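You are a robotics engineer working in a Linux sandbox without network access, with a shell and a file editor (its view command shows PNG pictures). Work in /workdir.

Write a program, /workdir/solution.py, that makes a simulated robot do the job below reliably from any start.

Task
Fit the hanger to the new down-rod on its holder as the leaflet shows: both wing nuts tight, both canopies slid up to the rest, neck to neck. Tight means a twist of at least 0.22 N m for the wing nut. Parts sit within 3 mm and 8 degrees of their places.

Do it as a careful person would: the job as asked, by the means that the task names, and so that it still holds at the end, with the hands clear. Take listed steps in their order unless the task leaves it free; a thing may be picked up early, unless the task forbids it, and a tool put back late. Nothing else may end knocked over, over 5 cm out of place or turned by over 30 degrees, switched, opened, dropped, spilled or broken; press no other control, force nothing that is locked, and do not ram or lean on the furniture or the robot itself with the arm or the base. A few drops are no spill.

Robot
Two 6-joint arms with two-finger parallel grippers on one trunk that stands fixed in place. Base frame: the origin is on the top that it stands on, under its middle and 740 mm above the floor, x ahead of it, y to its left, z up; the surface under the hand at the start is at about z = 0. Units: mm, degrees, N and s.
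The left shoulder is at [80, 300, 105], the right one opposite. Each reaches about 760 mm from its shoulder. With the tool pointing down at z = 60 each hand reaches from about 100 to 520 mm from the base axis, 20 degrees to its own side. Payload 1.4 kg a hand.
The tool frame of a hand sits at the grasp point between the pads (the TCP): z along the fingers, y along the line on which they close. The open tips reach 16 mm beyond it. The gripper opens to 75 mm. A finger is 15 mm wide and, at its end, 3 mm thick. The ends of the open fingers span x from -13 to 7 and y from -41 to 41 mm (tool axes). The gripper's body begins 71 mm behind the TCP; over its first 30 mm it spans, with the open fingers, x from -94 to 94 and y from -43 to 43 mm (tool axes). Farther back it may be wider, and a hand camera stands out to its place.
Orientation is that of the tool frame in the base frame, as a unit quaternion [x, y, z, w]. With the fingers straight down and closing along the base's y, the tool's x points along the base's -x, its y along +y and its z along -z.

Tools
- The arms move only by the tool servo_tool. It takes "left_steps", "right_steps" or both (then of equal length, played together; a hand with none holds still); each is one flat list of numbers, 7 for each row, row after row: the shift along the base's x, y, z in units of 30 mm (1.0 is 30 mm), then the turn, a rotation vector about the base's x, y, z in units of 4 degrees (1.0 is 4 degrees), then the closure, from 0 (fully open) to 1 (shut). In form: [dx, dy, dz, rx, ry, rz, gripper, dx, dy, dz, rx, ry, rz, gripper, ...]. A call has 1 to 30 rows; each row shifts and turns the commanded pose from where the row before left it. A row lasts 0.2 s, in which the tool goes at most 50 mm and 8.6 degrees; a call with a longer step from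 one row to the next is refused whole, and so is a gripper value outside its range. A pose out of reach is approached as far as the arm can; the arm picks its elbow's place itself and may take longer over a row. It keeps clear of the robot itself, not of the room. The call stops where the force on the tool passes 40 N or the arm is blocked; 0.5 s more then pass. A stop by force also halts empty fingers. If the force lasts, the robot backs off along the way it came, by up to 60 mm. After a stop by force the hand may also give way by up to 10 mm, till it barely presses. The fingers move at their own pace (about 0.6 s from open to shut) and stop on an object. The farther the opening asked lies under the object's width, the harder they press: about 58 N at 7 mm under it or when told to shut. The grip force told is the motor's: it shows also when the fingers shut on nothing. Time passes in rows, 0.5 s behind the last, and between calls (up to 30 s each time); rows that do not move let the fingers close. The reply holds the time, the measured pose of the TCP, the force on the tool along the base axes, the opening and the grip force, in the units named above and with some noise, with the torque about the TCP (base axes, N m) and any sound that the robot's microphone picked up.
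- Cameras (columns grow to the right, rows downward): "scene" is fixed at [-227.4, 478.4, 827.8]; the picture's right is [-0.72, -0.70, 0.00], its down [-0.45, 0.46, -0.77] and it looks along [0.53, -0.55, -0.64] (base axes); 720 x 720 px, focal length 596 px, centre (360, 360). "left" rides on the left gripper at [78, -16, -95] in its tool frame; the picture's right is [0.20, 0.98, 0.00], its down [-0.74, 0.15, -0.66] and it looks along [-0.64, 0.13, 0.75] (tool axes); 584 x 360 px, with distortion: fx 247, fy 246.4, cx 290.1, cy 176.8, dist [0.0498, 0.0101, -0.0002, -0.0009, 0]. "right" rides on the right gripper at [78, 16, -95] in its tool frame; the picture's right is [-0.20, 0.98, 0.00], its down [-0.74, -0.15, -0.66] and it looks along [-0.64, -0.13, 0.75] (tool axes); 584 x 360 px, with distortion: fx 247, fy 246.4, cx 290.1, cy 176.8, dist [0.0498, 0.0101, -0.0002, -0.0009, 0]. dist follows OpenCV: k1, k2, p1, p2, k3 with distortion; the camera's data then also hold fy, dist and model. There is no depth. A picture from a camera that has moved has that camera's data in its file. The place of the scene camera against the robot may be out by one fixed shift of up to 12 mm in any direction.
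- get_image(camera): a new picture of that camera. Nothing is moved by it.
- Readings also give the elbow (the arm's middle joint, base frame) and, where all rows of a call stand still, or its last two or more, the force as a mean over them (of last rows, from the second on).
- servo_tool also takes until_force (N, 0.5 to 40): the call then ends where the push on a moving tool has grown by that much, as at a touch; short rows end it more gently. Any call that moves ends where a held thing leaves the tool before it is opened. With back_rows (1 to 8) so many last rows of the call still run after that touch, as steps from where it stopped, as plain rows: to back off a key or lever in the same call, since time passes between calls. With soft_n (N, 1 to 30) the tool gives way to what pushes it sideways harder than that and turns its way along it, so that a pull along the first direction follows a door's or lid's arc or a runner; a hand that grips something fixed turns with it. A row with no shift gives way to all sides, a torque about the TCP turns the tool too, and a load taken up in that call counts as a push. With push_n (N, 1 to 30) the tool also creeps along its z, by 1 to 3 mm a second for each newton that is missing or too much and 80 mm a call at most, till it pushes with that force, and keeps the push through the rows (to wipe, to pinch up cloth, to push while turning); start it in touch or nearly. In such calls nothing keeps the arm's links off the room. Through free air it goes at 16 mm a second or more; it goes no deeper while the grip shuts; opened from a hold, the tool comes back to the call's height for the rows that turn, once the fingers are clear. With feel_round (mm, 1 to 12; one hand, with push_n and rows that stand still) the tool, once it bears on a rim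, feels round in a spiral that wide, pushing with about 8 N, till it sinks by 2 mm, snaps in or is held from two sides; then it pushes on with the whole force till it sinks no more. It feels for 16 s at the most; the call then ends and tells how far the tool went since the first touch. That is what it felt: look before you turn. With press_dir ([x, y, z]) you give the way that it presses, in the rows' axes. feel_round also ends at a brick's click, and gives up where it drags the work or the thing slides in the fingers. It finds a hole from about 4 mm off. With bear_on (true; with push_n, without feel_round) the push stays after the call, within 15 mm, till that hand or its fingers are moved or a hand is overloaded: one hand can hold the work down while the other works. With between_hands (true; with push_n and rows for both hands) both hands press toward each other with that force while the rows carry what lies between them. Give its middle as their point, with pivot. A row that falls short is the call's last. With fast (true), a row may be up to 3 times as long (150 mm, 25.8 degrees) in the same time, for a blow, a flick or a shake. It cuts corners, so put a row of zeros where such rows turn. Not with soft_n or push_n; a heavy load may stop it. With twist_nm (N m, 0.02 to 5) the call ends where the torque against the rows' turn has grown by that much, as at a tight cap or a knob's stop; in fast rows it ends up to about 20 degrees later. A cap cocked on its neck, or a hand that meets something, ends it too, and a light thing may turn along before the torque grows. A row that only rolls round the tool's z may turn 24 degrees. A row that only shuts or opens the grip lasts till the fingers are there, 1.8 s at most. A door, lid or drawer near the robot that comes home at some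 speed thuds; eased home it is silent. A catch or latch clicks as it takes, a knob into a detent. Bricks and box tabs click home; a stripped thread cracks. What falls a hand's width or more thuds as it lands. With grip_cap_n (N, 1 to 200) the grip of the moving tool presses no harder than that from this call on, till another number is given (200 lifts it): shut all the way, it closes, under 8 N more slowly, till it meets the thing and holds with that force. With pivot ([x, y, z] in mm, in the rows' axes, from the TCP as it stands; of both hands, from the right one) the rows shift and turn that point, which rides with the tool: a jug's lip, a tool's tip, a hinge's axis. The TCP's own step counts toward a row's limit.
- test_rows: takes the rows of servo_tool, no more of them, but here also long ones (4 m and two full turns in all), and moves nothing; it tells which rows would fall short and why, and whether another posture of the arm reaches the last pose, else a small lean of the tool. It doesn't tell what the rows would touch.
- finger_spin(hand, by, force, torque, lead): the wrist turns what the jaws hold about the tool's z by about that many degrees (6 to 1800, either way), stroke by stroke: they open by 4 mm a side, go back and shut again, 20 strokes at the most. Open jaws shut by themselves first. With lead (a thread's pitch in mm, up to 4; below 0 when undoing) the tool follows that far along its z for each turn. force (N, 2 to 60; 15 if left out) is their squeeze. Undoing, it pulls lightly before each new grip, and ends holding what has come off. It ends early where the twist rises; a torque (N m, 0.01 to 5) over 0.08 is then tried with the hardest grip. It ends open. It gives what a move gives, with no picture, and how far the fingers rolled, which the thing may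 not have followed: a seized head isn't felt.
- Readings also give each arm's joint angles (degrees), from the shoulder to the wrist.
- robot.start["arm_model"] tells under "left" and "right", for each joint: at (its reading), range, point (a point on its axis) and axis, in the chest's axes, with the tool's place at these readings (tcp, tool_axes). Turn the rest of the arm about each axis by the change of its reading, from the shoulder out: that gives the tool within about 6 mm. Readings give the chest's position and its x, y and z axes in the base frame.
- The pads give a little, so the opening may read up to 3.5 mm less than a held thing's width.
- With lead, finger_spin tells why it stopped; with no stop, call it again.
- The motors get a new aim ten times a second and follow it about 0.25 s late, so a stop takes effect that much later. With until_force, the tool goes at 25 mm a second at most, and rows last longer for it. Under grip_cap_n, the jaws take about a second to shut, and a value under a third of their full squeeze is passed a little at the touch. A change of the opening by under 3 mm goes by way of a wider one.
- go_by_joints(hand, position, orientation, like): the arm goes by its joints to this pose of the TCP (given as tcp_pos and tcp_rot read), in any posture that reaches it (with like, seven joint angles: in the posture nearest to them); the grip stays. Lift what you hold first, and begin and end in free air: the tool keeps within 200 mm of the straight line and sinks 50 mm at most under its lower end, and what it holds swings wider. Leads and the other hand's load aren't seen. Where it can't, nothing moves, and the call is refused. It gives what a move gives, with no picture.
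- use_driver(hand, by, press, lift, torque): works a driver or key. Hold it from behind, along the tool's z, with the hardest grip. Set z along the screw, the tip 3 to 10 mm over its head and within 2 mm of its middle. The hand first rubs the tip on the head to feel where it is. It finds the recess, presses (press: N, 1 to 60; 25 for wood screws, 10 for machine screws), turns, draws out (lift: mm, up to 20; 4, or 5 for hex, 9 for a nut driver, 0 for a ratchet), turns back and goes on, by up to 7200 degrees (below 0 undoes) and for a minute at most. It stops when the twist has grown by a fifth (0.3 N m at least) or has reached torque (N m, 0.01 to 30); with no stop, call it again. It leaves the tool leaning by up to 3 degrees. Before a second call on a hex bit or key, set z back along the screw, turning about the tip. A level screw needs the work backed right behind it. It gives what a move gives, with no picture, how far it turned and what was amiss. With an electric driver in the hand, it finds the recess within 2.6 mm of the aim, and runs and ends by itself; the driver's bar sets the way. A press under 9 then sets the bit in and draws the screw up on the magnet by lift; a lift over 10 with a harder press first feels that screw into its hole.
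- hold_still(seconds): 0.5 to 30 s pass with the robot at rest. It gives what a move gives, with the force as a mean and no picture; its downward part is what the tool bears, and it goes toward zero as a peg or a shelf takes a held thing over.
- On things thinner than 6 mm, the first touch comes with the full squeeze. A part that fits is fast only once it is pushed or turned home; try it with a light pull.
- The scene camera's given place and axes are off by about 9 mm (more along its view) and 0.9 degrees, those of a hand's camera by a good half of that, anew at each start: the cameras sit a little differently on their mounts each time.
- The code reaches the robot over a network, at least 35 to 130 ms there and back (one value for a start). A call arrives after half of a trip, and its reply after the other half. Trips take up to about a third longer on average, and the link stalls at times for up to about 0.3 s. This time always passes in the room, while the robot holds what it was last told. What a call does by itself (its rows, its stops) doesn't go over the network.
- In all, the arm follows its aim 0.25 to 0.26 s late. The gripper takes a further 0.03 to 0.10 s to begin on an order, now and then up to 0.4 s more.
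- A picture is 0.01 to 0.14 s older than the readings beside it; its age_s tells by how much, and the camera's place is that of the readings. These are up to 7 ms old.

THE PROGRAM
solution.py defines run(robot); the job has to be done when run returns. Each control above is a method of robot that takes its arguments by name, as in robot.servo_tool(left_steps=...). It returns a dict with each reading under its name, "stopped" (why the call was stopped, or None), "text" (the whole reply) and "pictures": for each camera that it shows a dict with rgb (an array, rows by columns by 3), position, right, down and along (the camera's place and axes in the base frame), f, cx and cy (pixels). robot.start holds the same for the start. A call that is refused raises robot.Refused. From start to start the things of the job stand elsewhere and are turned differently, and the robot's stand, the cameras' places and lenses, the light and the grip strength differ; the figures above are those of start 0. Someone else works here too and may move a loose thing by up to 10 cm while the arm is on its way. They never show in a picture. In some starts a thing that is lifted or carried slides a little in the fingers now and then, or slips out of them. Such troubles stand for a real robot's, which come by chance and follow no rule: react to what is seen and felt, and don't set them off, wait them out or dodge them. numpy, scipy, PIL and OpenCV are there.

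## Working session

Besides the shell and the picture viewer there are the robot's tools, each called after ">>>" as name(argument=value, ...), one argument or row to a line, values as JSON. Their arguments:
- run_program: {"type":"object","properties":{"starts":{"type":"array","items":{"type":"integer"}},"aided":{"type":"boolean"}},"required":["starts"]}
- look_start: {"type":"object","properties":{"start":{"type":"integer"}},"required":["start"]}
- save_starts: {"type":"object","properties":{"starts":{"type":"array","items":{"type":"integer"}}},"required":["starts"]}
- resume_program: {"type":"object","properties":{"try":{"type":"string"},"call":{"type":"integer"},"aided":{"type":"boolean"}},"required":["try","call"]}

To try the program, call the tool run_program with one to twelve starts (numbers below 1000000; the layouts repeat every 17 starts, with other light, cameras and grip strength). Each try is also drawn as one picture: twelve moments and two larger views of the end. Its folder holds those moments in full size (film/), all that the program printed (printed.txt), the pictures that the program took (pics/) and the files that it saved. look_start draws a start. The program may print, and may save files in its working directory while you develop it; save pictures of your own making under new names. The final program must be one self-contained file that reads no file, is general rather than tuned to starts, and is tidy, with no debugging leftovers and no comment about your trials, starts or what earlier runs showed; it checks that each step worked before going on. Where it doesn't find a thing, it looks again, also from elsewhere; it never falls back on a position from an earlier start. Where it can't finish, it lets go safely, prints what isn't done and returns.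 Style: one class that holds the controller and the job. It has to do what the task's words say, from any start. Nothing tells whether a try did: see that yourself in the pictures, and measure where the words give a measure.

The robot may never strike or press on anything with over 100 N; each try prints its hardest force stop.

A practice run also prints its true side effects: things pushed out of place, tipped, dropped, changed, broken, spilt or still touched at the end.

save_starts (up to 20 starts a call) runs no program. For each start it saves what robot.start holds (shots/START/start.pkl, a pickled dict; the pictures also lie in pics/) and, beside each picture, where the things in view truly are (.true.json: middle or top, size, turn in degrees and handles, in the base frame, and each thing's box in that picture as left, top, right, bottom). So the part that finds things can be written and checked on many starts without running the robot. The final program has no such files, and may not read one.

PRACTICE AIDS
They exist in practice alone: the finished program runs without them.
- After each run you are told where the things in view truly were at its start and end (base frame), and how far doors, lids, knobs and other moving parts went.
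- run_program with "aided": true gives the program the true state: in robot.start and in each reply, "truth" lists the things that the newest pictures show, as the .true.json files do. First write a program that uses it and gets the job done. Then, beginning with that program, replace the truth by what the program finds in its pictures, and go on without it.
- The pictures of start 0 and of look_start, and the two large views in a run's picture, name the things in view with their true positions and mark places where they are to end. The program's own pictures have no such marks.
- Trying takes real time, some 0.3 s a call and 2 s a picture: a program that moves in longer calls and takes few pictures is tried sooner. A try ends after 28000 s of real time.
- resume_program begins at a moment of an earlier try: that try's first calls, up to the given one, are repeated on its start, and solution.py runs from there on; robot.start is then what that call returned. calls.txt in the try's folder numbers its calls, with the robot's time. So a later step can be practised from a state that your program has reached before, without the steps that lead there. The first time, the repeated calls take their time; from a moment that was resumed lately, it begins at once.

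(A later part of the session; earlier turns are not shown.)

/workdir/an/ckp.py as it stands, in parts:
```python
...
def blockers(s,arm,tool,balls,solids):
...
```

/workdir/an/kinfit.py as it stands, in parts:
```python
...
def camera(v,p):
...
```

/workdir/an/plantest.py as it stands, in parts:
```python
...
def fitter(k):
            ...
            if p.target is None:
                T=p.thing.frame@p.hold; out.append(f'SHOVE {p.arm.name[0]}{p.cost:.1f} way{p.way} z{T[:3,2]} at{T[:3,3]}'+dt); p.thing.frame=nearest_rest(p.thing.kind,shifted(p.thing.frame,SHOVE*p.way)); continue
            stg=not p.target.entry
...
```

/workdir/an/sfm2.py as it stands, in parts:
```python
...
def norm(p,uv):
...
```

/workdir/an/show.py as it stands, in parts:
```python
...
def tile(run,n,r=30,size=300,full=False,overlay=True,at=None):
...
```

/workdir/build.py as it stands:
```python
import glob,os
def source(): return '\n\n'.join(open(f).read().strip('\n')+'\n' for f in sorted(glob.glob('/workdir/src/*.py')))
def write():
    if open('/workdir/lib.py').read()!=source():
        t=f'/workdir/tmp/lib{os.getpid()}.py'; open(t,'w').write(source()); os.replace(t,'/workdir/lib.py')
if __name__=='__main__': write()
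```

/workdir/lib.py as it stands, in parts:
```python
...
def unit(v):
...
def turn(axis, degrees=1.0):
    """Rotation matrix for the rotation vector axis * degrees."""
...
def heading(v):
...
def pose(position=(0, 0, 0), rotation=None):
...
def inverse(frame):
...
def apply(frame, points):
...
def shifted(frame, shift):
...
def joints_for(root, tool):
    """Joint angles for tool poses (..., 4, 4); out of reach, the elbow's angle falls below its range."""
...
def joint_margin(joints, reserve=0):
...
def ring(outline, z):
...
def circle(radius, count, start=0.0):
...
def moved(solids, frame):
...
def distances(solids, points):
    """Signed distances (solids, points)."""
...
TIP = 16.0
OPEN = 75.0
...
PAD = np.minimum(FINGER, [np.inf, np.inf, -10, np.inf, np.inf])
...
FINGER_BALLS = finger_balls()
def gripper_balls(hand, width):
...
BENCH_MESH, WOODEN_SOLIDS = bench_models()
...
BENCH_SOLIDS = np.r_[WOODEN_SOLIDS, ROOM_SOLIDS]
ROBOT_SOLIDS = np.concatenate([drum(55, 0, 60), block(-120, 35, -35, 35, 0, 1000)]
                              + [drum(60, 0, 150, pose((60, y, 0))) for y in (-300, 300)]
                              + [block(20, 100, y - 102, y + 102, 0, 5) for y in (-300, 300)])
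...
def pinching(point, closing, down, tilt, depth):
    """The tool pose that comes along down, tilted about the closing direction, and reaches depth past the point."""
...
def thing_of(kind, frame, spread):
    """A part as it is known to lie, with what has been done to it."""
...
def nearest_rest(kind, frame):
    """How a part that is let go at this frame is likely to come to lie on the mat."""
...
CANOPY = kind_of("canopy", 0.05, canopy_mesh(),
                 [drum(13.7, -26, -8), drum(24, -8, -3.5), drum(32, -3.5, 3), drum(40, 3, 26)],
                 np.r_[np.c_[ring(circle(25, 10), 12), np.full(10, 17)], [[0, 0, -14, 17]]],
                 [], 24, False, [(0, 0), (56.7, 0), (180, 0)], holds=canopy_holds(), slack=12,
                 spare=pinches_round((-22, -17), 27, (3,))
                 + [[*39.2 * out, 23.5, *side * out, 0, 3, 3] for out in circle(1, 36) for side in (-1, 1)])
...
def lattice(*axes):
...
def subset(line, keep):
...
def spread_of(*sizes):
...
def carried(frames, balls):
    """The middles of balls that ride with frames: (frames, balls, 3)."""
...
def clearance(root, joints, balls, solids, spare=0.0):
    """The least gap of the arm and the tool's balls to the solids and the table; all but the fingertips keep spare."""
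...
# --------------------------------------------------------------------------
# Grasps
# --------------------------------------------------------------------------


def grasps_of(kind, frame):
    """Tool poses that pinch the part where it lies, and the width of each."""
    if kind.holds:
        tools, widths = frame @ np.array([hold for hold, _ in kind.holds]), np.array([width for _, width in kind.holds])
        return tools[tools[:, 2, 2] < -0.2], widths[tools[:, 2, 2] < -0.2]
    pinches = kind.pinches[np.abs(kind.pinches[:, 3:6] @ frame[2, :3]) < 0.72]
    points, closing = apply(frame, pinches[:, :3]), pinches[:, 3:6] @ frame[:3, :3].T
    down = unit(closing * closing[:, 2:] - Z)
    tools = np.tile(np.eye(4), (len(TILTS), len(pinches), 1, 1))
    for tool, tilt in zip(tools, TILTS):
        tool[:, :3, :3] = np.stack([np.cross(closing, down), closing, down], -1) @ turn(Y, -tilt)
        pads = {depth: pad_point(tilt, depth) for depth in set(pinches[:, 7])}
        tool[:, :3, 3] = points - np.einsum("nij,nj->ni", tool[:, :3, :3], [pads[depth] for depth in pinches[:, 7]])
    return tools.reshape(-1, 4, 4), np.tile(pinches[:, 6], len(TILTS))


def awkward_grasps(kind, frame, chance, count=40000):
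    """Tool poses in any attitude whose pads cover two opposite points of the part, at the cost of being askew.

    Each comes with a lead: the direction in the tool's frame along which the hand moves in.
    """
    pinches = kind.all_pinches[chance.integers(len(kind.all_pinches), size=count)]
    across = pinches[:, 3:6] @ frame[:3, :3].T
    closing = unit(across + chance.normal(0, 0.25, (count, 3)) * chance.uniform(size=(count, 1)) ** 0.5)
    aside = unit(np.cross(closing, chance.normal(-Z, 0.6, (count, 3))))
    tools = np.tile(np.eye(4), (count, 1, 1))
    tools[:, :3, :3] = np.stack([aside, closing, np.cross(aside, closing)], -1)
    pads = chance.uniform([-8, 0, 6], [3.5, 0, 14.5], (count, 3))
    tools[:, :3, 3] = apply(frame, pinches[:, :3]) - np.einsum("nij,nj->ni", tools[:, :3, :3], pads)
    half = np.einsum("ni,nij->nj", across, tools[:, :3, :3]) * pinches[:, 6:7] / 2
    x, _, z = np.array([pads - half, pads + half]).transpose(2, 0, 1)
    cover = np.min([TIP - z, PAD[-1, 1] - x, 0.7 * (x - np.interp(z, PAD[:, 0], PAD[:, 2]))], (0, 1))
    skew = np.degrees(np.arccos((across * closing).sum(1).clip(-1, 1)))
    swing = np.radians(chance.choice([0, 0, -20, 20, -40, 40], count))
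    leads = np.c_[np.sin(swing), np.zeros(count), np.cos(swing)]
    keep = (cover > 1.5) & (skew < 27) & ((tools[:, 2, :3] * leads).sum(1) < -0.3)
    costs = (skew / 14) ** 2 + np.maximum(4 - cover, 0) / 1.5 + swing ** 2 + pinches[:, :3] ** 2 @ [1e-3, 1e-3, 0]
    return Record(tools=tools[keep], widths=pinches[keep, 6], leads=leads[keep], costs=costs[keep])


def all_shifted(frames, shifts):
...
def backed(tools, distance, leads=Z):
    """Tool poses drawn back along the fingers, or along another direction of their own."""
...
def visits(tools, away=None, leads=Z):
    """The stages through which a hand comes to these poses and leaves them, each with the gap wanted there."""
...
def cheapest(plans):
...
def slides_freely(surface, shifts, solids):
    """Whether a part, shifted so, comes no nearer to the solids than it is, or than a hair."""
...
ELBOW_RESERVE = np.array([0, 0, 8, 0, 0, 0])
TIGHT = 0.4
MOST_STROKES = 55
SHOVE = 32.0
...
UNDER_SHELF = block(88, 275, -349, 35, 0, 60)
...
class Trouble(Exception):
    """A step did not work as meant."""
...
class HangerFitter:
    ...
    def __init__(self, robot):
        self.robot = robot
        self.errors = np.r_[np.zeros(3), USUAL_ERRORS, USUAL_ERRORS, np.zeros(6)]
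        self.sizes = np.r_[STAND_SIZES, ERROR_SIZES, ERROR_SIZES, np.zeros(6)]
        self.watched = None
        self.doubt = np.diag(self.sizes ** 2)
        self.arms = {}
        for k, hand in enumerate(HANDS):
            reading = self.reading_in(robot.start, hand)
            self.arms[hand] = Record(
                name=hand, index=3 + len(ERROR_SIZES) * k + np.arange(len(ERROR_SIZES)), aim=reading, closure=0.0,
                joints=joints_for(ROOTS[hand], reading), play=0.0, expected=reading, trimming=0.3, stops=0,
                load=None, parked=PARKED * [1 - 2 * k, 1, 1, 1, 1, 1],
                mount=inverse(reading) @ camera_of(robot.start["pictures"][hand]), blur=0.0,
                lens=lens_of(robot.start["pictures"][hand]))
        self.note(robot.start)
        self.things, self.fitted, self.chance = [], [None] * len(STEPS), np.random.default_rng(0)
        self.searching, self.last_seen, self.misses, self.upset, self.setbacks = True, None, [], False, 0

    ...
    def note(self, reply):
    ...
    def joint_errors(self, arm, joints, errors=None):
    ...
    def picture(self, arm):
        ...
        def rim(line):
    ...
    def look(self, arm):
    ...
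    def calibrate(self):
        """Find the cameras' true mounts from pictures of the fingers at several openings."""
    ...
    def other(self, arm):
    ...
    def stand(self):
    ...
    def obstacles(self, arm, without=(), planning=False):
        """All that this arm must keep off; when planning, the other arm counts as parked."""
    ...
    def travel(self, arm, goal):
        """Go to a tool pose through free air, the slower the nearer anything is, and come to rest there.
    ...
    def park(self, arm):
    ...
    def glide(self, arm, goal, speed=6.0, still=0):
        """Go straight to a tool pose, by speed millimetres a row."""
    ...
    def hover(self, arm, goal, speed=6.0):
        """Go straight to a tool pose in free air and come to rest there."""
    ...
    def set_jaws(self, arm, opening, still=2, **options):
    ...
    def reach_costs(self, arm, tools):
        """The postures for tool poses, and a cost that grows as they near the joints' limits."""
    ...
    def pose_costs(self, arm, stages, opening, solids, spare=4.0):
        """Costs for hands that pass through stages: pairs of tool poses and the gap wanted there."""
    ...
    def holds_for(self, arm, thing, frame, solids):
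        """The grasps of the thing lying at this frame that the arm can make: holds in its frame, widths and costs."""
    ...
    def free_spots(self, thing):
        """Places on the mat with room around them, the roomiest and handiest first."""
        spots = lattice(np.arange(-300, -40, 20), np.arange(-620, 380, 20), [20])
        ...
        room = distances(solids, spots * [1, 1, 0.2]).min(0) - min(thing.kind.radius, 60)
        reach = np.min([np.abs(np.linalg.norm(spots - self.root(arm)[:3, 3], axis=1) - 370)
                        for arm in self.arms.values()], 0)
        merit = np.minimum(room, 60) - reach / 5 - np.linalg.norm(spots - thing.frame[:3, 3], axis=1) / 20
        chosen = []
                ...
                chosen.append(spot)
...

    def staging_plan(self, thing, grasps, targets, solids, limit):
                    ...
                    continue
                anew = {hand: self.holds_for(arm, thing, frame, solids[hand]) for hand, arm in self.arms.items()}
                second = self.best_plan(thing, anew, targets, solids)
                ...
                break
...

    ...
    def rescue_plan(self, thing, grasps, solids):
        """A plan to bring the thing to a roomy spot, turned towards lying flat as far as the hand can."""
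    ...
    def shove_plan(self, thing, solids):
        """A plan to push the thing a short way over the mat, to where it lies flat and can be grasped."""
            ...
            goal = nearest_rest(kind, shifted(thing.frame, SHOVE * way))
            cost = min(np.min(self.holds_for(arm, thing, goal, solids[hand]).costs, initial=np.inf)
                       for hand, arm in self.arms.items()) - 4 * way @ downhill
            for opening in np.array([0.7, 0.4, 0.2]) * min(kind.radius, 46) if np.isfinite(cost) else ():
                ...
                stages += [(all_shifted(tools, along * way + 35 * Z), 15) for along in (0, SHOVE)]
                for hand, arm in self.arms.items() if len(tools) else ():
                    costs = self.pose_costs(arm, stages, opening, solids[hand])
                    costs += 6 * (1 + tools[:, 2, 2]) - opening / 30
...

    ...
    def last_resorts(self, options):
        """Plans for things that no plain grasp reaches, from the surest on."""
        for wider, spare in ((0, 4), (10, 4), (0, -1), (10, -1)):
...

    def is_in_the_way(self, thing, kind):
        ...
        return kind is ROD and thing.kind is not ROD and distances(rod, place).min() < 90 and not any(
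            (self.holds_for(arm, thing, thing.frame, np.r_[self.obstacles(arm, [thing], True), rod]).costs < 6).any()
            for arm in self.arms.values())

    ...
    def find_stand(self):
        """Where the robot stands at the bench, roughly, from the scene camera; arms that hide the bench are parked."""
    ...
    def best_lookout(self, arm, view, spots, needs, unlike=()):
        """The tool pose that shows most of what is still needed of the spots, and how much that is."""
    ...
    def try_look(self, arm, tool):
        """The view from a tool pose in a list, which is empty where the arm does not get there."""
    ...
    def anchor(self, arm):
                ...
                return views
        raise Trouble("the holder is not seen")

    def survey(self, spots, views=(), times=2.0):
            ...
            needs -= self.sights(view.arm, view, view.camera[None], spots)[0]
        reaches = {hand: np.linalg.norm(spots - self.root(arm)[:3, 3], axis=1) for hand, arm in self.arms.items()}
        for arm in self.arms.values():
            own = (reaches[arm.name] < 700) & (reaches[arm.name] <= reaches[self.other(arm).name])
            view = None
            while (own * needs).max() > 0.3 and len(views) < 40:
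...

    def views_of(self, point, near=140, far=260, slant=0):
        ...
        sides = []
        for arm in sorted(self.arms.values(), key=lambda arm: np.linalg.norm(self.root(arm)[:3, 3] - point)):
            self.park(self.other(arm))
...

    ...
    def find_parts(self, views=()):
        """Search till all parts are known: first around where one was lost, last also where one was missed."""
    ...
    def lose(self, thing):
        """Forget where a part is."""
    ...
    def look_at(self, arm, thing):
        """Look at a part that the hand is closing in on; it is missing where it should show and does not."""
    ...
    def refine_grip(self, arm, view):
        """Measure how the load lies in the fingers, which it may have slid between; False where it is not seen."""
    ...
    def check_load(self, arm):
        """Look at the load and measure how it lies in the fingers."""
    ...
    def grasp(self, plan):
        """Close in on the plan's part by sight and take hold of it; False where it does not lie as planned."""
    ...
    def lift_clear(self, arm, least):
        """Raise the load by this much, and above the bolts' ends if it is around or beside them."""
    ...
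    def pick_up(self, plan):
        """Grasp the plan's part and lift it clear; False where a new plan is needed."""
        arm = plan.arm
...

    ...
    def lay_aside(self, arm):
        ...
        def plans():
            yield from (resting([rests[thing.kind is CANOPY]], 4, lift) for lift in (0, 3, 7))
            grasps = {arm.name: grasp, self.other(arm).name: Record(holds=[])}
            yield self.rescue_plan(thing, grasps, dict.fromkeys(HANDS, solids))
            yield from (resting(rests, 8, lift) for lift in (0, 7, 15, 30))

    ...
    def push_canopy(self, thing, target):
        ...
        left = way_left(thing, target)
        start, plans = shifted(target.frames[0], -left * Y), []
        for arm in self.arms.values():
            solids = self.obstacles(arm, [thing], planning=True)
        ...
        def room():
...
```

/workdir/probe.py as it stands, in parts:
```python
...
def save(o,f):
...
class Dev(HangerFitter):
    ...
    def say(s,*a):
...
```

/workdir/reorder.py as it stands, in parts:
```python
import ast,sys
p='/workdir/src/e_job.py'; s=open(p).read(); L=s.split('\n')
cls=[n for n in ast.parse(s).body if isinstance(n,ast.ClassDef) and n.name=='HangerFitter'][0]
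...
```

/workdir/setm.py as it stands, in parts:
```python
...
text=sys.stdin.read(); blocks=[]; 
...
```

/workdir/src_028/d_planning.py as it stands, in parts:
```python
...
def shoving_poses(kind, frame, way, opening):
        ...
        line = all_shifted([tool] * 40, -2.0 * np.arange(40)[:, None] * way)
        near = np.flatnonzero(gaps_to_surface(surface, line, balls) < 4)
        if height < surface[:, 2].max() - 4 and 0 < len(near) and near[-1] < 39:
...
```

```bash
cd /workdir; cp lib.py tmp/lib028.py; python - <<'E'
p='src/d_planning.py'; s=open(p).read()
s=s.replace('''# Grasps
# --------------------------------------------------------------------------

''','''# Grasps
# --------------------------------------------------------------------------

# How far awkward grasps vary: in closing direction, the fingers' direction, place on the pads, lead and opening.
VARIETY = np.array([0.18, 0.18, 0.18, 0.6, 0.6, 0.6, 4, 3, 25, 5])
BARRED = 50.0

''')
open(p,'w').write(s)
E
python setm.py <<'E'
def awkward_grasps(kind, frame, picks, traits):
    """Tool poses in any attitude at the picked pairs of opposite points, at the cost of being askew or shallow.

    Each comes with a lead: the direction in the tool's frame along which the hand moves in.
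    """
    pinches, values, zeros = kind.all_pinches[picks], traits * VARIETY, np.zeros(len(picks))
    across = pinches[:, 3:6] @ frame[:3, :3].T
    closing = unit(across + values[:, :3])
    aside = unit(np.cross(closing, values[:, 3:6] - Z))
    tools = np.tile(np.eye(4), (len(picks), 1, 1))
    tools[:, :3, :3] = np.stack([aside, closing, np.cross(aside, closing)], -1)
    pads = np.c_[values[:, 6] - 3, zeros, values[:, 7] + 10]
    tools[:, :3, 3] = apply(frame, pinches[:, :3]) - np.einsum("nij,nj->ni", tools[:, :3, :3], pads)
    half = np.einsum("ni,nij->nj", across, tools[:, :3, :3]) * pinches[:, 6:7] / 2
    x, _, z = np.array([pads - half, pads + half]).transpose(2, 0, 1)
    cover = np.min([TIP - z, z + 8, PAD[-1, 1] - x, 0.7 * (x - np.interp(z, PAD[:, 0], PAD[:, 2]))], (0, 1))
    skew = np.degrees(np.arccos((across * closing).sum(1).clip(-1, 1)))
    swing, wider = np.radians(values[:, 8].clip(-60, 60)), 5 * np.round(1 + values[:, 9] / 5).clip(0, 2)
    leads = np.c_[np.sin(swing), zeros, np.cos(swing)]
    costs = (skew / 14) ** 2 + np.maximum(6 - cover, 0) ** 2 / 8 + swing ** 2 + wider / 30
    costs += pinches[:, :3] ** 2 @ [1e-3, 1e-3, 0]
    costs[(cover < 1.5) | (skew > 27) | ((tools[:, 2, :3] * leads).sum(1) > -0.3)] = np.inf
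    return Record(picks=picks, traits=traits, tools=tools, widths=pinches[:, 6], leads=leads, costs=costs,
                  openings=pinches[:, 6] + kind.slack + wider)
def shortage_costs(values, least, wanted):
    """Costs of having less than is wanted; under the least they leap, and grow on to show the way back."""
    return 3 * np.clip(1 - values / wanted, 0, 1) ** 2 + (values < least) * (BARRED + 5 * (least - values))
def passing_gaps(surface, tools, leads, opening):
    """How near the open fingers come to the part on their way in."""
    balls = gripper_balls("left", opening)
    steps = np.concatenate([backed(tools, distance, leads) for distance in (0, 6, 14, 25)])
    return gaps_to_surface(surface, steps, balls).reshape(4, -1).min(0)
#del fits_between
def gaps_to_surface(surface, tools, balls):
    tree = cKDTree(surface)
    return np.min([(tree.query(carried(tools, own), distance_upper_bound=own[:, 3].max() + 6)[0] - own[:, 3]).min(1)
                   for own in (balls[balls[:, 3] < 2], balls[balls[:, 3] >= 2]) if len(own)], 0)
#after subset
def merged(*records):
    return Record(**{name: np.concatenate([vars(record)[name] for record in records]) for name in vars(records[0])})
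#after holds_for
    def rated(self, arm, thing, grasps, solids, spare, count):
        """So many of the awkward grasps that are within reach, with costs that allow for reach and room."""
        grasps = subset(grasps, np.isfinite(grasps.costs + self.reach_costs(arm, grasps.tools)[1]))
        over_table = carried(grasps.tools, gripper_balls(arm.name, 30)[::7])[..., 2].min(1) > -2
        grasps = subset(grasps, np.flatnonzero(over_table)[:count])
        root, offsets = self.root(arm), self.joint_errors(arm, arm.joints)
        for opening in set(grasps.openings):
            own, balls = grasps.openings == opening, gripper_balls(arm.name, opening)
            tools, leads, margins = grasps.tools[own], grasps.leads[own], []
            for stage, wanted in visits(tools, leads=leads):
                joints = joints_for(root, stage)
                margins.append(joint_margin(joints - offsets))
                grasps.costs[own] += shortage_costs(clearance(root, joints, balls, solids, spare), 1.2, wanted)
            gaps = passing_gaps(apply(thing.frame, thing.kind.surface), tools, leads, opening)
            grasps.costs[own] += shortage_costs(np.min(margins, 0), 3, 14) + shortage_costs(gaps, 2, 5)
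        return grasps

    def way_free(self, arm, thing, tool, lead, solids):
        """A shift that draws the grasped thing clear, back along the lead if it can; None where it is wedged."""
        ways = unit(lattice((-1, 0, 1), (-1, 0, 1), (0.15, 0.6, 2)))
        back, balls = -tool[:3, :3] @ lead, gripper_balls(arm.name, min(2 * thing.kind.radius, 27))
        for way in (back, *ways[np.argsort(-ways @ back)]):
            shifts = np.array([[6], [14], [25], [40]]) * way
            joints, costs = self.reach_costs(arm, all_shifted([tool] * 4, shifts))
            if (np.isfinite(costs).all() and slides_freely(apply(thing.frame, thing.kind.surface), shifts, solids)
                    and (way is back or clearance(self.root(arm), joints, balls, solids).min() > 0.5)):
                return shifts[-1]
        return None

    def awkward_holds_for(self, arm, thing, solids, spare):
        """The best few grasps in any attitude with so much room to spare, got by varying good ones ever less."""
        kind, frame, chance, pairs = thing.kind, thing.frame, self.chance, len(thing.kind.all_pinches)
        picks, traits = chance.integers(pairs, size=60000), chance.normal(size=(60000, len(VARIETY)))
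        grasps = self.rated(arm, thing, awkward_grasps(kind, frame, picks, traits), solids, spare, 1500)
        for step in 0.6 * 0.75 ** np.arange(7) if len(grasps.costs) else ():
            parents = subset(grasps, chance.choice(np.argsort(grasps.costs)[:int(150 * step)], 3000))
            picks = (parents.picks + chance.choice([0, 0, 0, 0, 0, 0, -1, 1, -2, 2], 3000)) % pairs
            young = awkward_grasps(kind, frame, picks, chance.normal(parents.traits, step))
            grasps = merged(grasps, self.rated(arm, thing, young, solids, spare, 400))
        best = (k for k in np.argsort(grasps.costs)[:min((grasps.costs < BARRED).sum(), 300):3]
                if self.way_free(arm, thing, grasps.tools[k], grasps.leads[k], solids) is not None)
        grasps.holds = inverse(frame) @ grasps.tools
        return subset(grasps, np.fromiter(islice(best, 24), int))

    def last_resorts(self, options):
        """Plans for things that no plain grasp reaches, from the surest on."""
        for spare in (4, -1):
            for thing, _, solids in options:
                grasps = {arm.name: self.awkward_holds_for(arm, thing, solids[arm.name], spare) for arm in self.workers}
                yield any(len(own.holds) for own in grasps.values()) and self.rescue_plan(thing, grasps, solids)
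                if spare > 0:
                    yield self.shove_plan(thing, solids)

    def best_plan(self, thing, grasps, targets, solids):
        """The best plan of the arms that have grasps; the later targets are second choices."""
        best = None
        for rank, target in enumerate(targets):
            for hand, own in grasps.items():
                if len(own.holds) and (best is None or best.cost > 1.5 * rank):
                    plan = self.plan(self.arms[hand], thing, own, target, solids[hand])
                    if plan and (best is None or plan.cost + 1.5 * rank < best.cost):
                        best, plan.cost = plan, plan.cost + 1.5 * rank
        return best

    def options(self, things):
        for thing in things:
            solids = {hand: self.obstacles(arm, [thing], planning=True) for hand, arm in self.arms.items()}
            grasps = {arm.name: self.holds_for(arm, thing, thing.frame, solids[arm.name]) for arm in self.workers}
            yield thing, grasps, solids

    def pick_up(self, plan):
        """Grasp the plan's part and lift it clear; False where a new plan is needed."""
        arm = plan.arm
        self.say("PLAN", plan.thing.kind.name, arm.name, plan.cost, plan.target.entry, plan.awkward, plan.width, plan.lead, plan.goal[:3, 3], plan.target.sweep)  #dev
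        if not self.grasp(plan):
            return False
        if plan.awkward:
            tool = self.tool(arm)
            way = self.way_free(arm, plan.thing, plan.thing.frame @ plan.hold, plan.lead, self.obstacles(arm))
            self.hover(arm, backed(tool, 40, plan.lead) if way is None else shifted(tool, way), speed=4)
            self.refine_grip(arm, self.look(arm))
        else:
            self.lift_clear(arm, 25)
            self.check_load(arm)
        return True

    def anchor(self, arm):
        """Learn the arm's errors from views of the wooden fixtures from several sides; none where they don't show."""
        edges = BENCH_MESH.edges[BENCH_MESH.edges[..., 2].min(1) > 1]
        lengths = np.linalg.norm(edges[:, 1] - edges[:, 0], axis=1)
        edges = edges[self.chance.choice(len(edges), 300, p=lengths / lengths.sum())]
        marks = edges[:, 0] + self.chance.uniform(size=(300, 1)) * (edges[:, 1] - edges[:, 0]) + Z
        self.set_jaws(arm, 0)
        view, views, tried = self.picture(arm), [], []
        for _ in range(10):
            tool, _ = self.best_lookout(arm, view, marks, np.ones(len(marks)), tried)
            for view in [] if tool is None else self.try_look(arm, tool):
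                tried.append(view.camera[:3, 2])
                if view.anchored and (view.plain.min(2) > 245).mean() < DAZZLED:
                    views.append(view)
            if len(views) == 3:
                return views
        return []

    def get_ready(self):
        """Learn where the robot, its cameras and the parts are; an arm whose camera is of no use stays parked."""
        self.calibrate()
        self.find_stand()
        views = []
        for arm in self.workers[::-1]:
            self.park(self.other(arm))
            views += self.anchor(arm)
        if not views:
            raise Trouble("the holder is not seen")
        self.workers = [arm for arm in self.workers if any(view.arm is arm for view in views)]
        self.find_parts(views)
E
python - <<'E'
p='/workdir/src/e_job.py'; s=open(p).read()
def rep(a,b):
    global s
    assert s.count(a)==1,(s.count(a),a); s=s.replace(a,b)
rep('''        self.note(robot.start)
''','''        self.note(robot.start)
        self.workers = list(self.arms.values())
''')
rep('TIGHT = 0.4\n','DAZZLED = 0.3\nTIGHT = 0.4\n')
rep('''axis=1) - 370)
                        for arm in self.arms.values()], 0)''','''axis=1) - 370)
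                        for arm in self.workers], 0)''')
rep('anew = {hand: self.holds_for(arm, thing, frame, solids[hand]) for hand, arm in self.arms.items()}','anew = {arm.name: self.holds_for(arm, thing, frame, solids[arm.name]) for arm in self.workers}')
rep('''goal, solids[hand]).costs, initial=np.inf)
                       for hand, arm in self.arms.items()) - 4''','''goal, solids[arm.name]).costs, initial=np.inf)
                       for arm in self.workers) - 4''')
rep('''                for hand, arm in self.arms.items() if len(tools) else ():
                    costs = self.pose_costs(arm, stages, opening, solids[hand])''','''                for arm in self.workers if len(tools) else ():
                    costs = self.pose_costs(arm, stages, opening, solids[arm.name])''')
rep('''rod]).costs < 6).any()
            for arm in self.arms.values())''','''rod]).costs < 6).any()
            for arm in self.workers)''')
rep('''        reaches = {hand: np.linalg.norm(spots - self.root(arm)[:3, 3], axis=1) for hand, arm in self.arms.items()}
        for arm in self.arms.values():
            own = (reaches[arm.name] < 700) & (reaches[arm.name] <= reaches[self.other(arm).name])
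''','''        reaches = np.array([np.linalg.norm(spots - self.root(arm)[:3, 3], axis=1) for arm in self.workers])
        for arm, reach in zip(self.workers, reaches):
            own = (reach < 700) & (reach == reaches.min(0))
''')
rep('for arm in sorted(self.arms.values(), key','for arm in sorted(self.workers, key')
rep('''            grasps = {arm.name: grasp, self.other(arm).name: Record(holds=[])}
            yield self.rescue_plan(thing, grasps, dict''','''            yield self.rescue_plan(thing, {arm.name: grasp}, dict''')
rep('''-left * Y), []
        for arm in self.arms.values():''','''-left * Y), []
        for arm in self.workers:''')
open(p,'w').write(s)
E
python build.py; grep -n "self.arms" src/e_job.py | cut -c1-140
cd an; cat > t71.py <<'E'
from plantest import *
s=fitter(9); s.workers=list(s.arms.values())
c=max([t for t in s.things if t.kind is CANOPY],key=lambda t:t.frame[0,3]); print(c.frame)
s.things=[c]
def show(tag):
    for spare in (4,-1):
        for arm in s.workers:
            t=time.time(); sol=s.obstacles(arm,[c],True); g=s.awkward_holds_for(arm,c,sol,spare)
            print(tag,spare,arm.name,len(g.costs),g.costs[:1],g.widths[:1],g.openings[:1],g.tools[:1,:3,2],(g.traits*VARIETY)[:1,6:9],round(time.time()-t,1))
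show('start')
c.frame=pose((150,-410,0),turn(Z,90))@CANOPY.rests[1]; print(c.frame[:3,2]); show('gap')
E
python t71.py
```

```text
new shortage_costs
new passing_gaps
new merged
new rated
new way_free
92:        self.arms = {}
95:            self.arms[hand] = Record(
102:        self.workers = list(self.arms.values())
125:        for hand, arm in self.arms.items():
263:            for hand, arm in self.arms.items():
267:        for hand, arm in self.arms.items():
320:        return self.arms[HANDS[arm.name == "left"]]
328:        loads = [held.load.thing for held in self.arms.values() if held.load]
570:                    plan = self.plan(self.arms[hand], thing, own, target, solids[hand])
578:        solids = np.r_[self.obstacles(self.arms["left"], [thing], planning=True), WORKROOM]
662:            solids = {hand: self.obstacles(arm, [thing], planning=True) for hand, arm in self.arms.items()}
708:        for arm in (None, *self.arms.values()):
1535:                for arm in self.arms.values():
1576:        for arm in self.arms.values():
[[   0.73    0.02    0.68  119.  ]
 [  -0.46    0.75    0.48 -501.  ]
 [  -0.5    -0.67    0.55   26.  ]
 [   0.      0.      0.      1.  ]]
start 4 left 0 [] [] [] [] [] 2.1
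start 4 right 24 [3.91] [3.] [25.] [[ 0.54 -0.31 -0.79]] [[3.41 1.31 9.06]] 3.1
start -1 left 24 [8.43] [3.] [25.] [[ 0.62 -0.69 -0.38]] [[ 2.72  2.03 36.18]] 2.2
start -1 right 24 [3.17] [3.] [25.] [[ 0.51 -0.28 -0.81]] [[ 3.41 -2.06  3.86]] 3.3
[ 0.84 -0.    0.55]
gap 4 left 0 [] [] [] [] [] 2.7
gap 4 right 0 [] [] [] [] [] 2.8
gap -1 left 0 [] [] [] [] [] 2.6
gap -1 right 0 [] [] [] [] [] 2.8/workdir/lib.py:1422: RuntimeWarning: invalid value encountered in multiply
  return 3 * np.clip(1 - values / wanted, 0, 1) ** 2 + (values < least) * (BARRED + 5 * (least - values))
```

```bash
cd /workdir; python setm.py <<'E'
def shortage_costs(values, least, wanted):
    """Costs of having less than is wanted; under the least they leap, and grow on to show the way back."""
    return 3 * np.clip(1 - values / wanted, 0, 1) ** 2 + np.where(values < least, BARRED + 5 * (least - values), 0)
E
sed -i 's/^        best = (k for k in np.argsort(grasps.costs)\[:min((grasps.costs < BARRED)/        self.last = grasps  #dev\n&/' src/e_job.py
cd an; cat > t71.py <<'E'
from plantest import *
from ckp import blockers
s=fitter(9)
c=max([t for t in s.things if t.kind is CANOPY],key=lambda t:t.frame[0,3])
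s.things=[c]
def show(tag):
    for spare in (4,-1,-1):
        for arm in s.workers:
            t=time.time(); sol=s.obstacles(arm,[c],True); g=s.awkward_holds_for(arm,c,sol,spare); n=len(g.costs); g=s.last; k=g.costs.argmin()
            print(tag,spare,arm.name,n,g.costs[k].round(1),g.widths[k],g.openings[k],g.tools[k,:3,2],g.tools[k,:3,3],passing_gaps(apply(c.frame,c.kind.surface),g.tools[[k]],g.leads[[k]],g.openings[k]),blockers(s,arm,g.tools[k],gripper_balls(arm.name,g.openings[k]),sol))
c.frame=pose((150,-410,0),turn(Z,90))@CANOPY.rests[1]; print(c.frame[:3,2],distances(BENCH_SOLIDS,apply(c.frame,c.kind.surface)).min()); show('gap')
E
python t71.py; cd ..;  python - <<'E'
from PIL import Image,ImageDraw
import glob
fs=['runs/028_start1199/pics/%s_right.png'%n for n in (865,921,925,927,929,931)]
W,H=584,360
im=Image.new('RGB',(W*3,H*2))
for i,f in enumerate(fs[:24]):
    p=Image.open(f).point(lambda v:255*(v/255)**.7); ImageDraw.Draw(p).text((5,5),f.split('/')[-1],fill=(255,255,0)); im.paste(p,((i%3)*W,(i//3)*H))
im.save('tmp/a.png')
E
```

```text
[ 0.84 -0.    0.55] -1.4316711
gap 4 left 0 69.1 3.0 15.0 [ 0.91 -0.12 -0.39] [ 148.76 -442.54   62.83] [0.79] c1.7 sol10 at [  72. -540.   39.] ball279/296 [ -4. -36. -78.  16.] d4.4 table 4.9 j [-45.  68.  36.  14. -34. -19.]
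gap 4 right 0 59.9 3.0 20.0 [ 0.72  0.05 -0.69] [ 157.98 -449.63   43.36] [0.89] c0.0 sol10 at [  72. -540.   39.] ball294/296 [  55.    0. -115.   15.] d13.6 table 27.9 j [18. 42. 76. 17. 10. 15.]
gap -1 left 0 65.3 3.0 25.0 [ 0.91 -0.16 -0.37] [ 148.09 -442.06   58.99] [0.8] c0.0 sol10 at [  72. -540.   39.] ball279/296 [ -4. -36. -78.  16.] d-0.1 table -0.6 j [-44.  65.  45.   7. -31. -18.]
gap -1 right 0 58.7 3.0 25.0 [ 0.69 -0.03 -0.72] [ 158.04 -448.29   52.35] [1.18] c0.0 sol31 at [ 236. -435.  162.] ball119/296 [-86.  36. -56.   3.] d11.0 table 36.6 j [19. 45. 68. 26. 15. 20.]
gap -1 left 0 64.4 3.0 25.0 [ 0.93 -0.1  -0.36] [ 148.33 -442.83   59.07] [0.75] c0.4 sol10 at [  72. -540.   39.] ball279/296 [ -4. -36. -78.  16.] d0.5 table -0.9 j [-45.  67.  40.  10. -35. -22.]
gap -1 right 0 59.4 3.0 25.0 [ 0.65 -0.04 -0.75] [ 157.95 -448.15   52.84] [1.06] c0.0 sol31 at [ 236. -435.  162.] ball119/296 [-86.  36. -56.   3.] d7.7 table 36.9 j [20. 48. 60. 34. 15. 15.]
```

View /workdir/tmp/a.png

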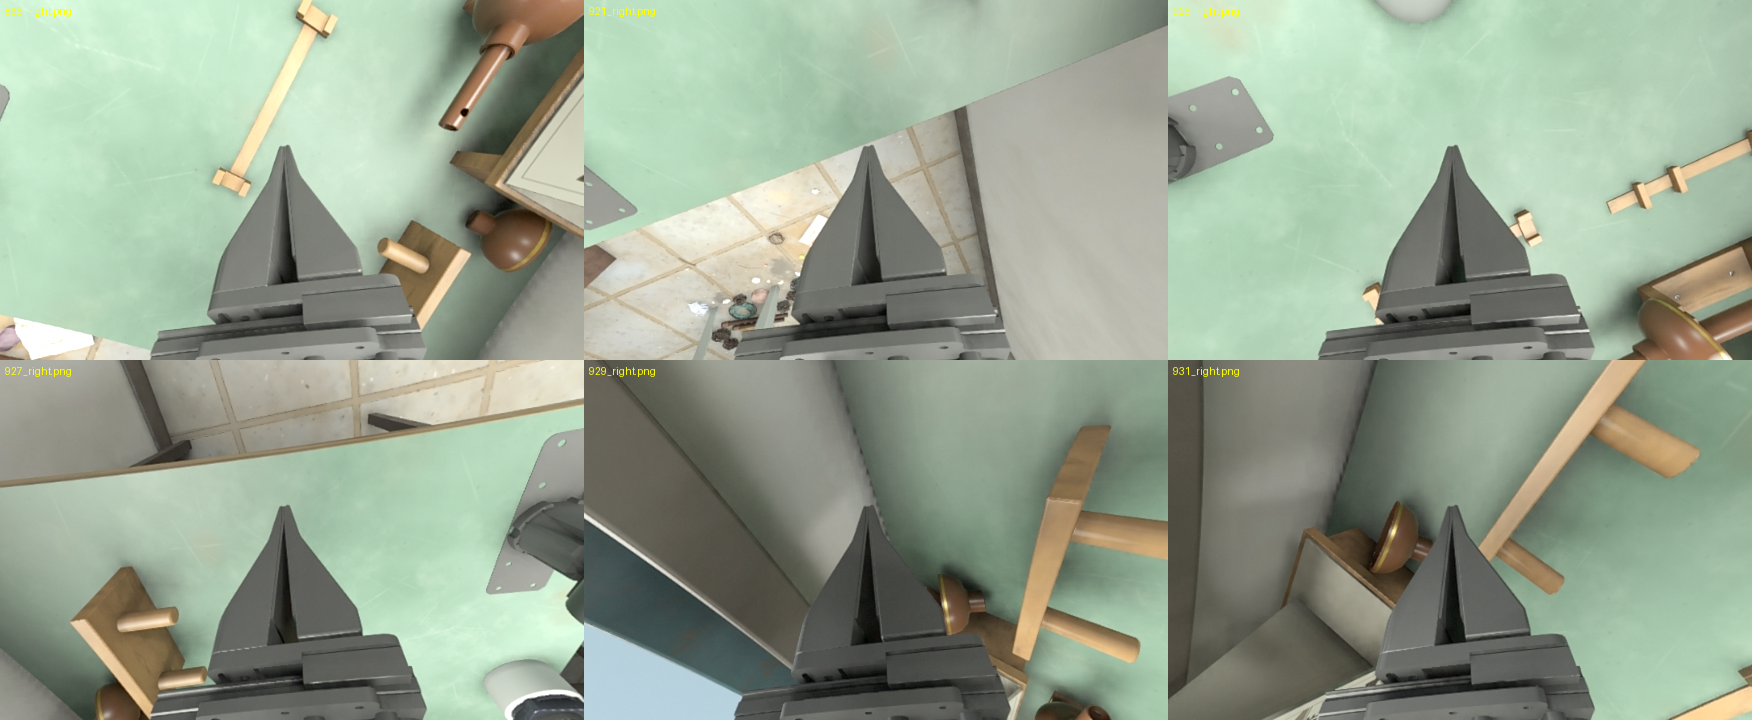

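```bash
cd /workdir/an; cat >> t71.py <<'E'
CANOPY.all_pinches=CANOPY.all_pinches[:48]; show('neck')
E
sed -i "s/; show('gap')//" t71.py; python t71.py
```

```text
[ 0.84 -0.    0.55] -1.4316711
neck 4 left 0 527.3 27.0 39.0 [ 0.83  0.04 -0.55] [ 119.98 -410.54   17.13] [5.79] c2.5 sol27 at [ 165. -157.   69.] ball283/296 [ -4.  36. -78.  16.] d-16.6 table -17.4 j [-45.  70.  34.  31. -38. -31.]
neck 4 right 0 61.1 27.0 49.0 [ 0.42  0.46 -0.79] [ 126.19 -416.52   25.22] [1.06] c0.0 sol4 at [  37. -486.   56.] ball295/296 [  85.   18. -103.   20.] d6.0 table -0.0 j [ 14.  50.  63.  35. -20.   9.]
neck -1 left 0 415.6 27.0 39.0 [ 0.85  0.06 -0.52] [ 119.29 -410.65   20.12] [5.31] c2.3 sol27 at [ 165. -157.   69.] ball283/296 [ -4.  36. -78.  16.] d-16.0 table -20.3 j [-46.  70.  35.  29. -40. -24.]
neck -1 right 0 60.7 27.0 39.0 [ 0.49  0.3  -0.82] [ 123.35 -413.33   21.22] [0.49] c0.0 sol10 at [  72. -540.   39.] ball279/296 [ -4. -36. -78.  16.] d0.9 table 0.0 j [18. 48. 66. 32. -8. 14.]
neck -1 left 0 423.9 27.0 39.0 [ 0.83  0.04 -0.55] [ 118.98 -410.61   16.34] [5.81] c1.7 sol27 at [ 165. -157.   69.] ball283/296 [ -4.  36. -78.  16.] d-15.4 table -17.9 j [-45.  69.  36.  30. -38. -31.]
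neck -1 right 0 60.6 27.0 39.0 [ 0.5   0.32 -0.8 ] [ 128.15 -413.64   23.16] [0.52] c0.0 sol10 at [  72. -540.   39.] ball287/296 [ -4.   0. -78.  16.] d4.4 table 2.8 j [17. 48. 66. 31. -9.  8.]
```

```bash
cd /workdir; python setm.py <<'E'
def passing_gaps(surface, tools, leads, opening):
    """How near the open fingers come to the part on their way in; the more of them meets it, the further under zero."""
    steps = np.stack([backed(tools, distance, leads) for distance in (0, 6, 14, 25)], 1).reshape(-1, 4, 4)
    gaps = gaps_to_surface(surface, steps, gripper_balls("left", opening)).reshape(len(tools), -1)
    return gaps.min(1) - 0.3 * np.maximum(2 - gaps, 0).sum(1)
def gaps_to_surface(surface, tools, balls):
    """The gaps of the tool's balls to the part's surface, as far as they are small: (tools, balls)."""
    tree, gaps = cKDTree(surface), np.zeros((len(tools), len(balls)))
    for own in (balls[:, 3] < 2, balls[:, 3] >= 2):
        bound = balls[own, 3].max() + 6
        gaps[:, own] = tree.query(carried(tools, balls[own]), distance_upper_bound=bound)[0] - balls[own, 3]
    return gaps
E
sed -i 's/near = np.flatnonzero(gaps_to_surface(surface, line, balls) < 4)/near = np.flatnonzero(gaps_to_surface(surface, line, balls).min(1) < 4)/' src/d_planning.py; cd an; sed -i "s/^CANOPY.all_pinches=/show('all'); &/; s/for arm in s.workers:/for arm in s.workers[1:]:/" t71.py; python t71.py
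```

```text
[ 0.84 -0.    0.55] -1.4316711
all 4 right 0 67.7 3.0 20.0 [ 0.7   0.11 -0.7 ] [ 161.71 -451.06   50.05] [0.03] c0.0 sol31 at [ 236. -435.  162.] ball119/296 [-86.  34. -56.   3.] d10.0 table 32.9 j [16. 43. 73. 20.  5. 20.]
all -1 right 0 63.1 3.0 25.0 [ 0.72 -0.08 -0.69] [ 153.   -445.75   58.67] [0.77] c0.0 sol25 at [ 130. -157.  215.] ball308/296 [  85.   18. -103.   20.] d13.5 table 43.9 j [21. 43. 71. 24. 20. 20.]
all -1 right 0 65.8 3.0 15.0 [ 0.7   0.06 -0.71] [ 159.76 -449.31   51.88] [0.25] c0.0 sol31 at [ 236. -435.  162.] ball119/296 [-86.  32. -56.   3.] d10.2 table 35.2 j [17. 43. 72. 22.  8. 24.]
neck 4 right 0 77.8 27.0 49.0 [ 0.39  0.36 -0.85] [ 125.42 -414.46   24.04] [-2.36] c0.0 sol27 at [ 165. -157.   69.] ball110/296 [ -8.  45. -44.   3.] d5.2 table -0.2 j [ 16.  54.  54.  43. -14.  13.]
neck -1 right 0 62.6 27.0 49.0 [ 0.47  0.3  -0.83] [ 121.24 -414.2    23.18] [0.62] c0.0 sol10 at [  72. -540.   39.] ball279/296 [ -4. -36. -78.  16.] d0.7 table 0.7 j [17. 48. 65. 35. -8. 14.]
neck -1 right 0 69.3 27.0 49.0 [ 0.53  0.31 -0.79] [ 127.   -413.84   25.52] [-0.51] c0.0 sol27 at [ 165. -157.   69.] ball110/296 [ -8.  45. -44.   3.] d1.5 table 3.8 j [18. 45. 71. 27. -8. 12.]
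```

```bash
cd /workdir/an; cat > t72.py <<'E'
from plantest import *
seed=int(sys.argv[1]); rng=np.random.default_rng(seed); T0=time.time(); N={}; 
F={k:fitter(k) for k in range(17)}
while time.time()-T0<float(sys.argv[2]):
    k=int(rng.integers(17)); s=F[k]; r=int(rng.choice([0,1,1,2]))
    f=pose((rng.uniform(-350,170),rng.uniform(-680,-250),0),turn(Z,rng.uniform(0,360)))@CANOPY.rests[r]
    c=thing_of(CANOPY,f,spread_of(2,2,1,1,1,1)); s.things=[c]
    if distances(np.r_[BENCH_SOLIDS,moved(ROBOT_SOLIDS,s.stand()),UNDER_SHELF],apply(f,CANOPY.surface[::8])).min()<0: continue
    if min(np.linalg.norm((s.root(a)-f)[:2,3]) for a in s.workers)>630: continue
    o=list(s.options([c])); N[r]=N.get(r,0)+1
    if any(len(g.holds) for g in o[0][1].values()): continue
    p=next(filter(None,s.last_resorts(o)),None)
    print(k,r,f[:2,3].round(),round(heading(f[:3,2])) if r==1 else '', 'NONE' if p is None else ('shove' if p.target is None else 'awk w%d'%p.width)+' %.1f'%p.cost,flush=True)
print(N)
E
python t72.py 1 240 > ../tmp/o1 & sleep 2; python t72.py 2 240 > ../tmp/o2; wait; cat ../tmp/o1 ../tmp/o2 | sort -k2,2 | column -c 180
```

```text
bash: column: command not found
```

```bash
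cd /workdir/an; cat ../tmp/o1 ../tmp/o2 | sort -k2,2 | tr -s ' ' | paste - - - - | tr '\t' '|'
```

```text
0 1 [ 107. -568.] 20 awk w3 2.9|0 1 [ 132. -525.] -16 NONE|0 1 [ 134. -529.] 46 awk w3 2.8|0 1 [ 147. -487.] 27 NONE
1 1 [ 129. -514.] 173 awk w3 1.7|1 1 [ 131. -431.] 7 awk w3 6.8|1 1 [ 159. -426.] 54 NONE|1 1 [ 159. -666.] -50 awk w3 2.4
10 1 [ -36. -564.] -26 awk w27 0.3|10 1 [ 121. -469.] -69 NONE|10 1 [ 147. -435.] -19 NONE|10 1 [-310. -677.] -27 awk w27 0.7
11 1 [ 117. -459.] 30 awk w3 4.4|11 1 [ 149. -519.] 30 NONE|11 1 [ 168. -438.] -19 NONE|12 1 [ 121. -448.] -14 awk w3 5.5
13 1 [ 149. -510.] 51 awk w3 4.5|13 1 [ 163. -554.] -19 NONE|14 1 [ 2. -448.] 25 awk w27 0.7|14 1 [ 117. -532.] 30 awk w3 3.0
14 1 [ 119. -430.] -29 awk w3 3.0|14 1 [ 124. -564.] 179 awk w3 1.9|14 1 [ 137. -436.] 27 awk w3 8.6|14 1 [ 160. -655.] -50 awk w3 3.5
15 1 [ 8. -677.] -96 awk w3 2.9|15 1 [ 139. -437.] -126 awk w3 1.6|16 1 [ 18. -446.] 37 awk w3 2.4|16 1 [ 111. -514.] 53 awk w3 2.1
16 1 [ 117. -577.] 30 awk w3 2.5|16 1 [ 160. -512.] 62 awk w3 4.1|2 1 [ -9. -650.] -97 awk w3 2.1|2 1 [ 20. -541.] -10 awk w27 0.7
2 1 [ 123. -437.] 110 awk w3 3.5|2 1 [ 129. -425.] -137 awk w3 1.6|2 1 [ 137. -516.] -85 awk w3 3.4|2 1 [ 152. -470.] 74 awk w3 7.1
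3 1 [ 102. -425.] 6 awk w3 5.2|3 1 [ 109. -632.] -20 awk w3 3.0|3 1 [ 150. -484.] 17 NONE|3 1 [ 163. -572.] -25 NONE
4 1 [ 105. -424.] 47 awk w3 6.0|4 1 [ 160. -535.] -23 NONE|5 1 [ 95. -657.] -18 awk w3 4.2|5 1 [ 138. -437.] -44 awk w3 2.7
5 1 [ 146. -509.] 52 awk w3 4.2|6 1 [ 127. -432.] -154 awk w3 1.7|6 1 [ 161. -449.] -33 NONE|8 1 [ 125. -524.] -42 awk w3 2.3
8 1 [ 136. -412.] 113 awk w3 6.0|9 1 [ 113. -620.] 8 awk w3 4.9|9 1 [ 127. -568.] -20 awk w3 5.8|9 1 [ 133. -505.] 13 awk w3 7.1
9 1 [ 149. -624.] 6 NONE|9 1 [ 157. -411.] 160 awk w3 2.2|9 1 [ 163. -505.] 18 NONE|0 2 [ 113. -425.] awk w27 0.4
0 2 [ 139. -543.] awk w27 0.0|1 2 [ 132. -611.] awk w27 0.0|10 2 [ 128. -473.] awk w27 0.6|11 2 [ 125. -587.] awk w27 0.0
11 2 [ 130. -608.] awk w27 0.0|12 2 [ 135. -488.] awk w27 0.0|12 2 [ 139. -489.] awk w27 0.0|12 2 [ 147. -417.] awk w27 0.3
12 2 [ 154. -501.] awk w27 0.0|13 2 [ 142. -497.] awk w27 0.0|14 2 [ 147. -413.] awk w27 0.7|15 2 [ 118. -466.] awk w27 0.0
15 2 [ 124. -557.] awk w27 0.8|16 2 [ 140. -586.] awk w27 0.0|16 2 [ 143. -445.] awk w27 0.0|16 2 [ 144. -551.] awk w27 0.0
2 2 [ 6. -618.] awk w27 0.5|2 2 [ 139. -481.] awk w27 0.0|3 2 [ 125. -406.] awk w27 2.2|4 2 [ 141. -537.] awk w27 0.0
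5 2 [ 147. -516.] awk w27 0.0|6 2 [ 112. -427.] awk w27 0.3|6 2 [ 123. -415.] awk w27 0.9|8 2 [ 125. -451.] awk w27 0.0
8 2 [ 126. -409.] awk w27 1.4|8 2 [ 131. -591.] awk w27 0.0|8 2 [ 132. -456.] awk w27 0.0|9 2 [ 134. -466.] awk w27 0.0
9 2 [ 153. -426.] awk w27 0.1|{1: 496, 0: 239, 2: 233}|{1: 538, 2: 305, 0: 298}|
```

```bash
cd /workdir; python setm.py <<'E'
#after slides_freely
def shoves_of(kind, frame):
    """The hand's shifts that move a part, each with the fingertips' heights and the frame at which the part ends.

    A canopy on its side would roll, so it is pulled upright by the top of its rim.
    """
    if kind is CANOPY and 0.3 < frame[2, 2] < 0.8:
        way = -unit(frame[:3, 2] * [1, 1, 0])
        return [(60 * way, (57,), pose(frame[:3, 3] * [1, 1, 0] + 28 * way) @ kind.rests[0])]
    shifts = ring(circle(SHOVE, 12), 0) @ turn(Z, heading(frame[:3, 0])).T
    return [(shift, (3, 6), nearest_rest(kind, shifted(frame, shift))) for shift in shifts]
def shoving_poses(kind, frame, way, heights, opening):
    """Tool poses just behind the part from which both fingertips push it along the level way."""
    surface, balls, tools = apply(frame, kind.surface), gripper_balls("left", opening)[:2 * len(FINGER_BALLS)], []
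    for side, tilt, height in lattice((-1, 1), (-30, -15, 0, 15, 30, 45), heights):
        tool = pinching(frame[:3, 3] * [1, 1, 0] + height * Z, side * np.cross(Z, way), -Z, tilt, 0)
        line = all_shifted([tool] * 40, -2.0 * np.arange(40)[:, None] * way)
        near = np.flatnonzero(gaps_to_surface(surface, line, balls).min(1) < 4)
        if height < surface[:, 2].max() - 4 and 0 < len(near) and near[-1] < 39:
            tools.append(line[near[-1] + 1])
    return np.reshape(tools, (-1, 4, 4))
    def shove_plan(self, thing, solids):
        """A plan to push the thing a short way over the mat, to where it lies flat and can be grasped."""
        kind, plans, downhill = thing.kind, [], thing.frame[:3, 2] * thing.frame[2, 2]
        for shift, heights, goal in shoves_of(kind, thing.frame):
            track = np.linspace(0, 1.15, 6)[:, None] * (goal - thing.frame)[:3, 3] * [1, 1, 0]
            if not slides_freely(apply(thing.frame, kind.surface), track, solids["left"]):
                continue
            cost = min(np.min(self.holds_for(arm, thing, goal, solids[arm.name]).costs, initial=np.inf)
                       for arm in self.workers) - 4 * unit(shift) @ downhill
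            for opening in np.array([0.7, 0.4, 0.2]) * min(kind.radius, 46) if np.isfinite(cost) else ():
                tools = shoving_poses(kind, thing.frame, unit(shift), heights, opening)
                stages = [(all_shifted(tools, share * shift), 4) for share in (0, 0.5, 1)]
                stages += [(all_shifted(tools, share * shift + 35 * Z), 15) for share in (0, 1)]
                for arm in self.workers if len(tools) else ():
                    costs = self.pose_costs(arm, stages, opening, solids[arm.name])
                    costs += 6 * (1 + tools[:, 2, 2]) - opening / 30
                    plans.append(Record(arm=arm, thing=thing, target=None, cost=cost + costs.min(), opening=opening,
                                        shift=shift, goal=goal, hold=inverse(thing.frame) @ tools[costs.argmin()]))
        return cheapest(plan for plan in plans if np.isfinite(plan.cost))

    def shove(self, plan):
        arm, thing = plan.arm, plan.thing
        self.say("PLAN shove", thing.kind.name, arm.name, plan.cost, plan.shift, plan.opening)  #dev
        self.park(self.other(arm))
        arm.closure = 1 - plan.opening / OPEN
        self.travel(arm, shifted(thing.frame @ plan.hold, 35 * Z))
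        height, eased = (thing.frame @ plan.hold)[2, 3], plan.shift - 6 * unit(plan.shift)
        for above in (12, 0):
            self.look_at(arm, thing)
            tool = thing.frame @ plan.hold
            tool[2, 3] = height
            self.hover(arm, shifted(tool, above * Z), speed=4)
        for shift in (plan.shift, eased, eased + 40 * Z):
            self.glide(arm, shifted(tool, shift), speed=3 + shift[2] / 8, still=1)
        thing.frame = plan.goal
        self.lose(thing)
E
cd an; cat > t73.py <<'E'
from plantest import *
cases=[(9,150,-410,0),(0,132,-525,-16),(0,147,-487,27),(1,159,-426,54),(10,121,-469,-69),(10,147,-435,-19),(11,149,-519,30),(11,168,-438,-19),(13,163,-554,-19),(3,150,-484,17),(3,163,-572,-25),(4,160,-535,-23),(6,161,-449,-33),(9,149,-624,6),(9,163,-505,18),(9,119,-501,35)]
for k,x,y,h in cases:
    s=fitter(k); f=pose((x,y,0),turn(Z,90+h))@CANOPY.rests[1]; c=thing_of(CANOPY,f,spread_of(2,2,1,1,1,1)); s.things=[c]
    _,g,sol=next(s.options([c])); p=s.shove_plan(c,sol); sh,hs,goal=shoves_of(CANOPY,f)[0]
    print(k,x,y,h,p and (round(p.cost,1),p.arm.name,p.opening.round(),(f@p.hold)[:3,2]),slides_freely(apply(f,CANOPY.surface),np.linspace(0,1.15,6)[:,None]*(goal-f)[:3,3],sol['left']),min(np.min(s.holds_for(a,c,goal,sol[a.name]).costs,initial=99) for a in s.workers).round(1))
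E
sed -i 's/way{p.way}/way{p.shift}/; s/p.thing.frame=nearest_rest(p.thing.kind,shifted(p.thing.frame,SHOVE\*p.way))/p.thing.frame=p.goal/' plantest.py; python t73.py
```

```text
new shoves_of
9 150 -410 0 None True 0.7
0 132 -525 -16 None False 0.7
0 147 -487 27 None True 0.7
1 159 -426 54 None True 0.9
10 121 -469 -69 None False 99.0
10 147 -435 -19 None True 99.0
11 149 -519 30 None True 0.8
11 168 -438 -19 None True 0.7
13 163 -554 -19 None True 1.0
3 150 -484 17 None True 0.8
3 163 -572 -25 None True 1.2
4 160 -535 -23 None True 1.2
6 161 -449 -33 None True 0.7
9 149 -624 6 (np.float64(5.1), 'right', np.float64(18.0), array([ 0.7 ,  0.07, -0.71])) True 1.7
9 163 -505 18 None True 1.8
9 119 -501 35 None False 1.8
```

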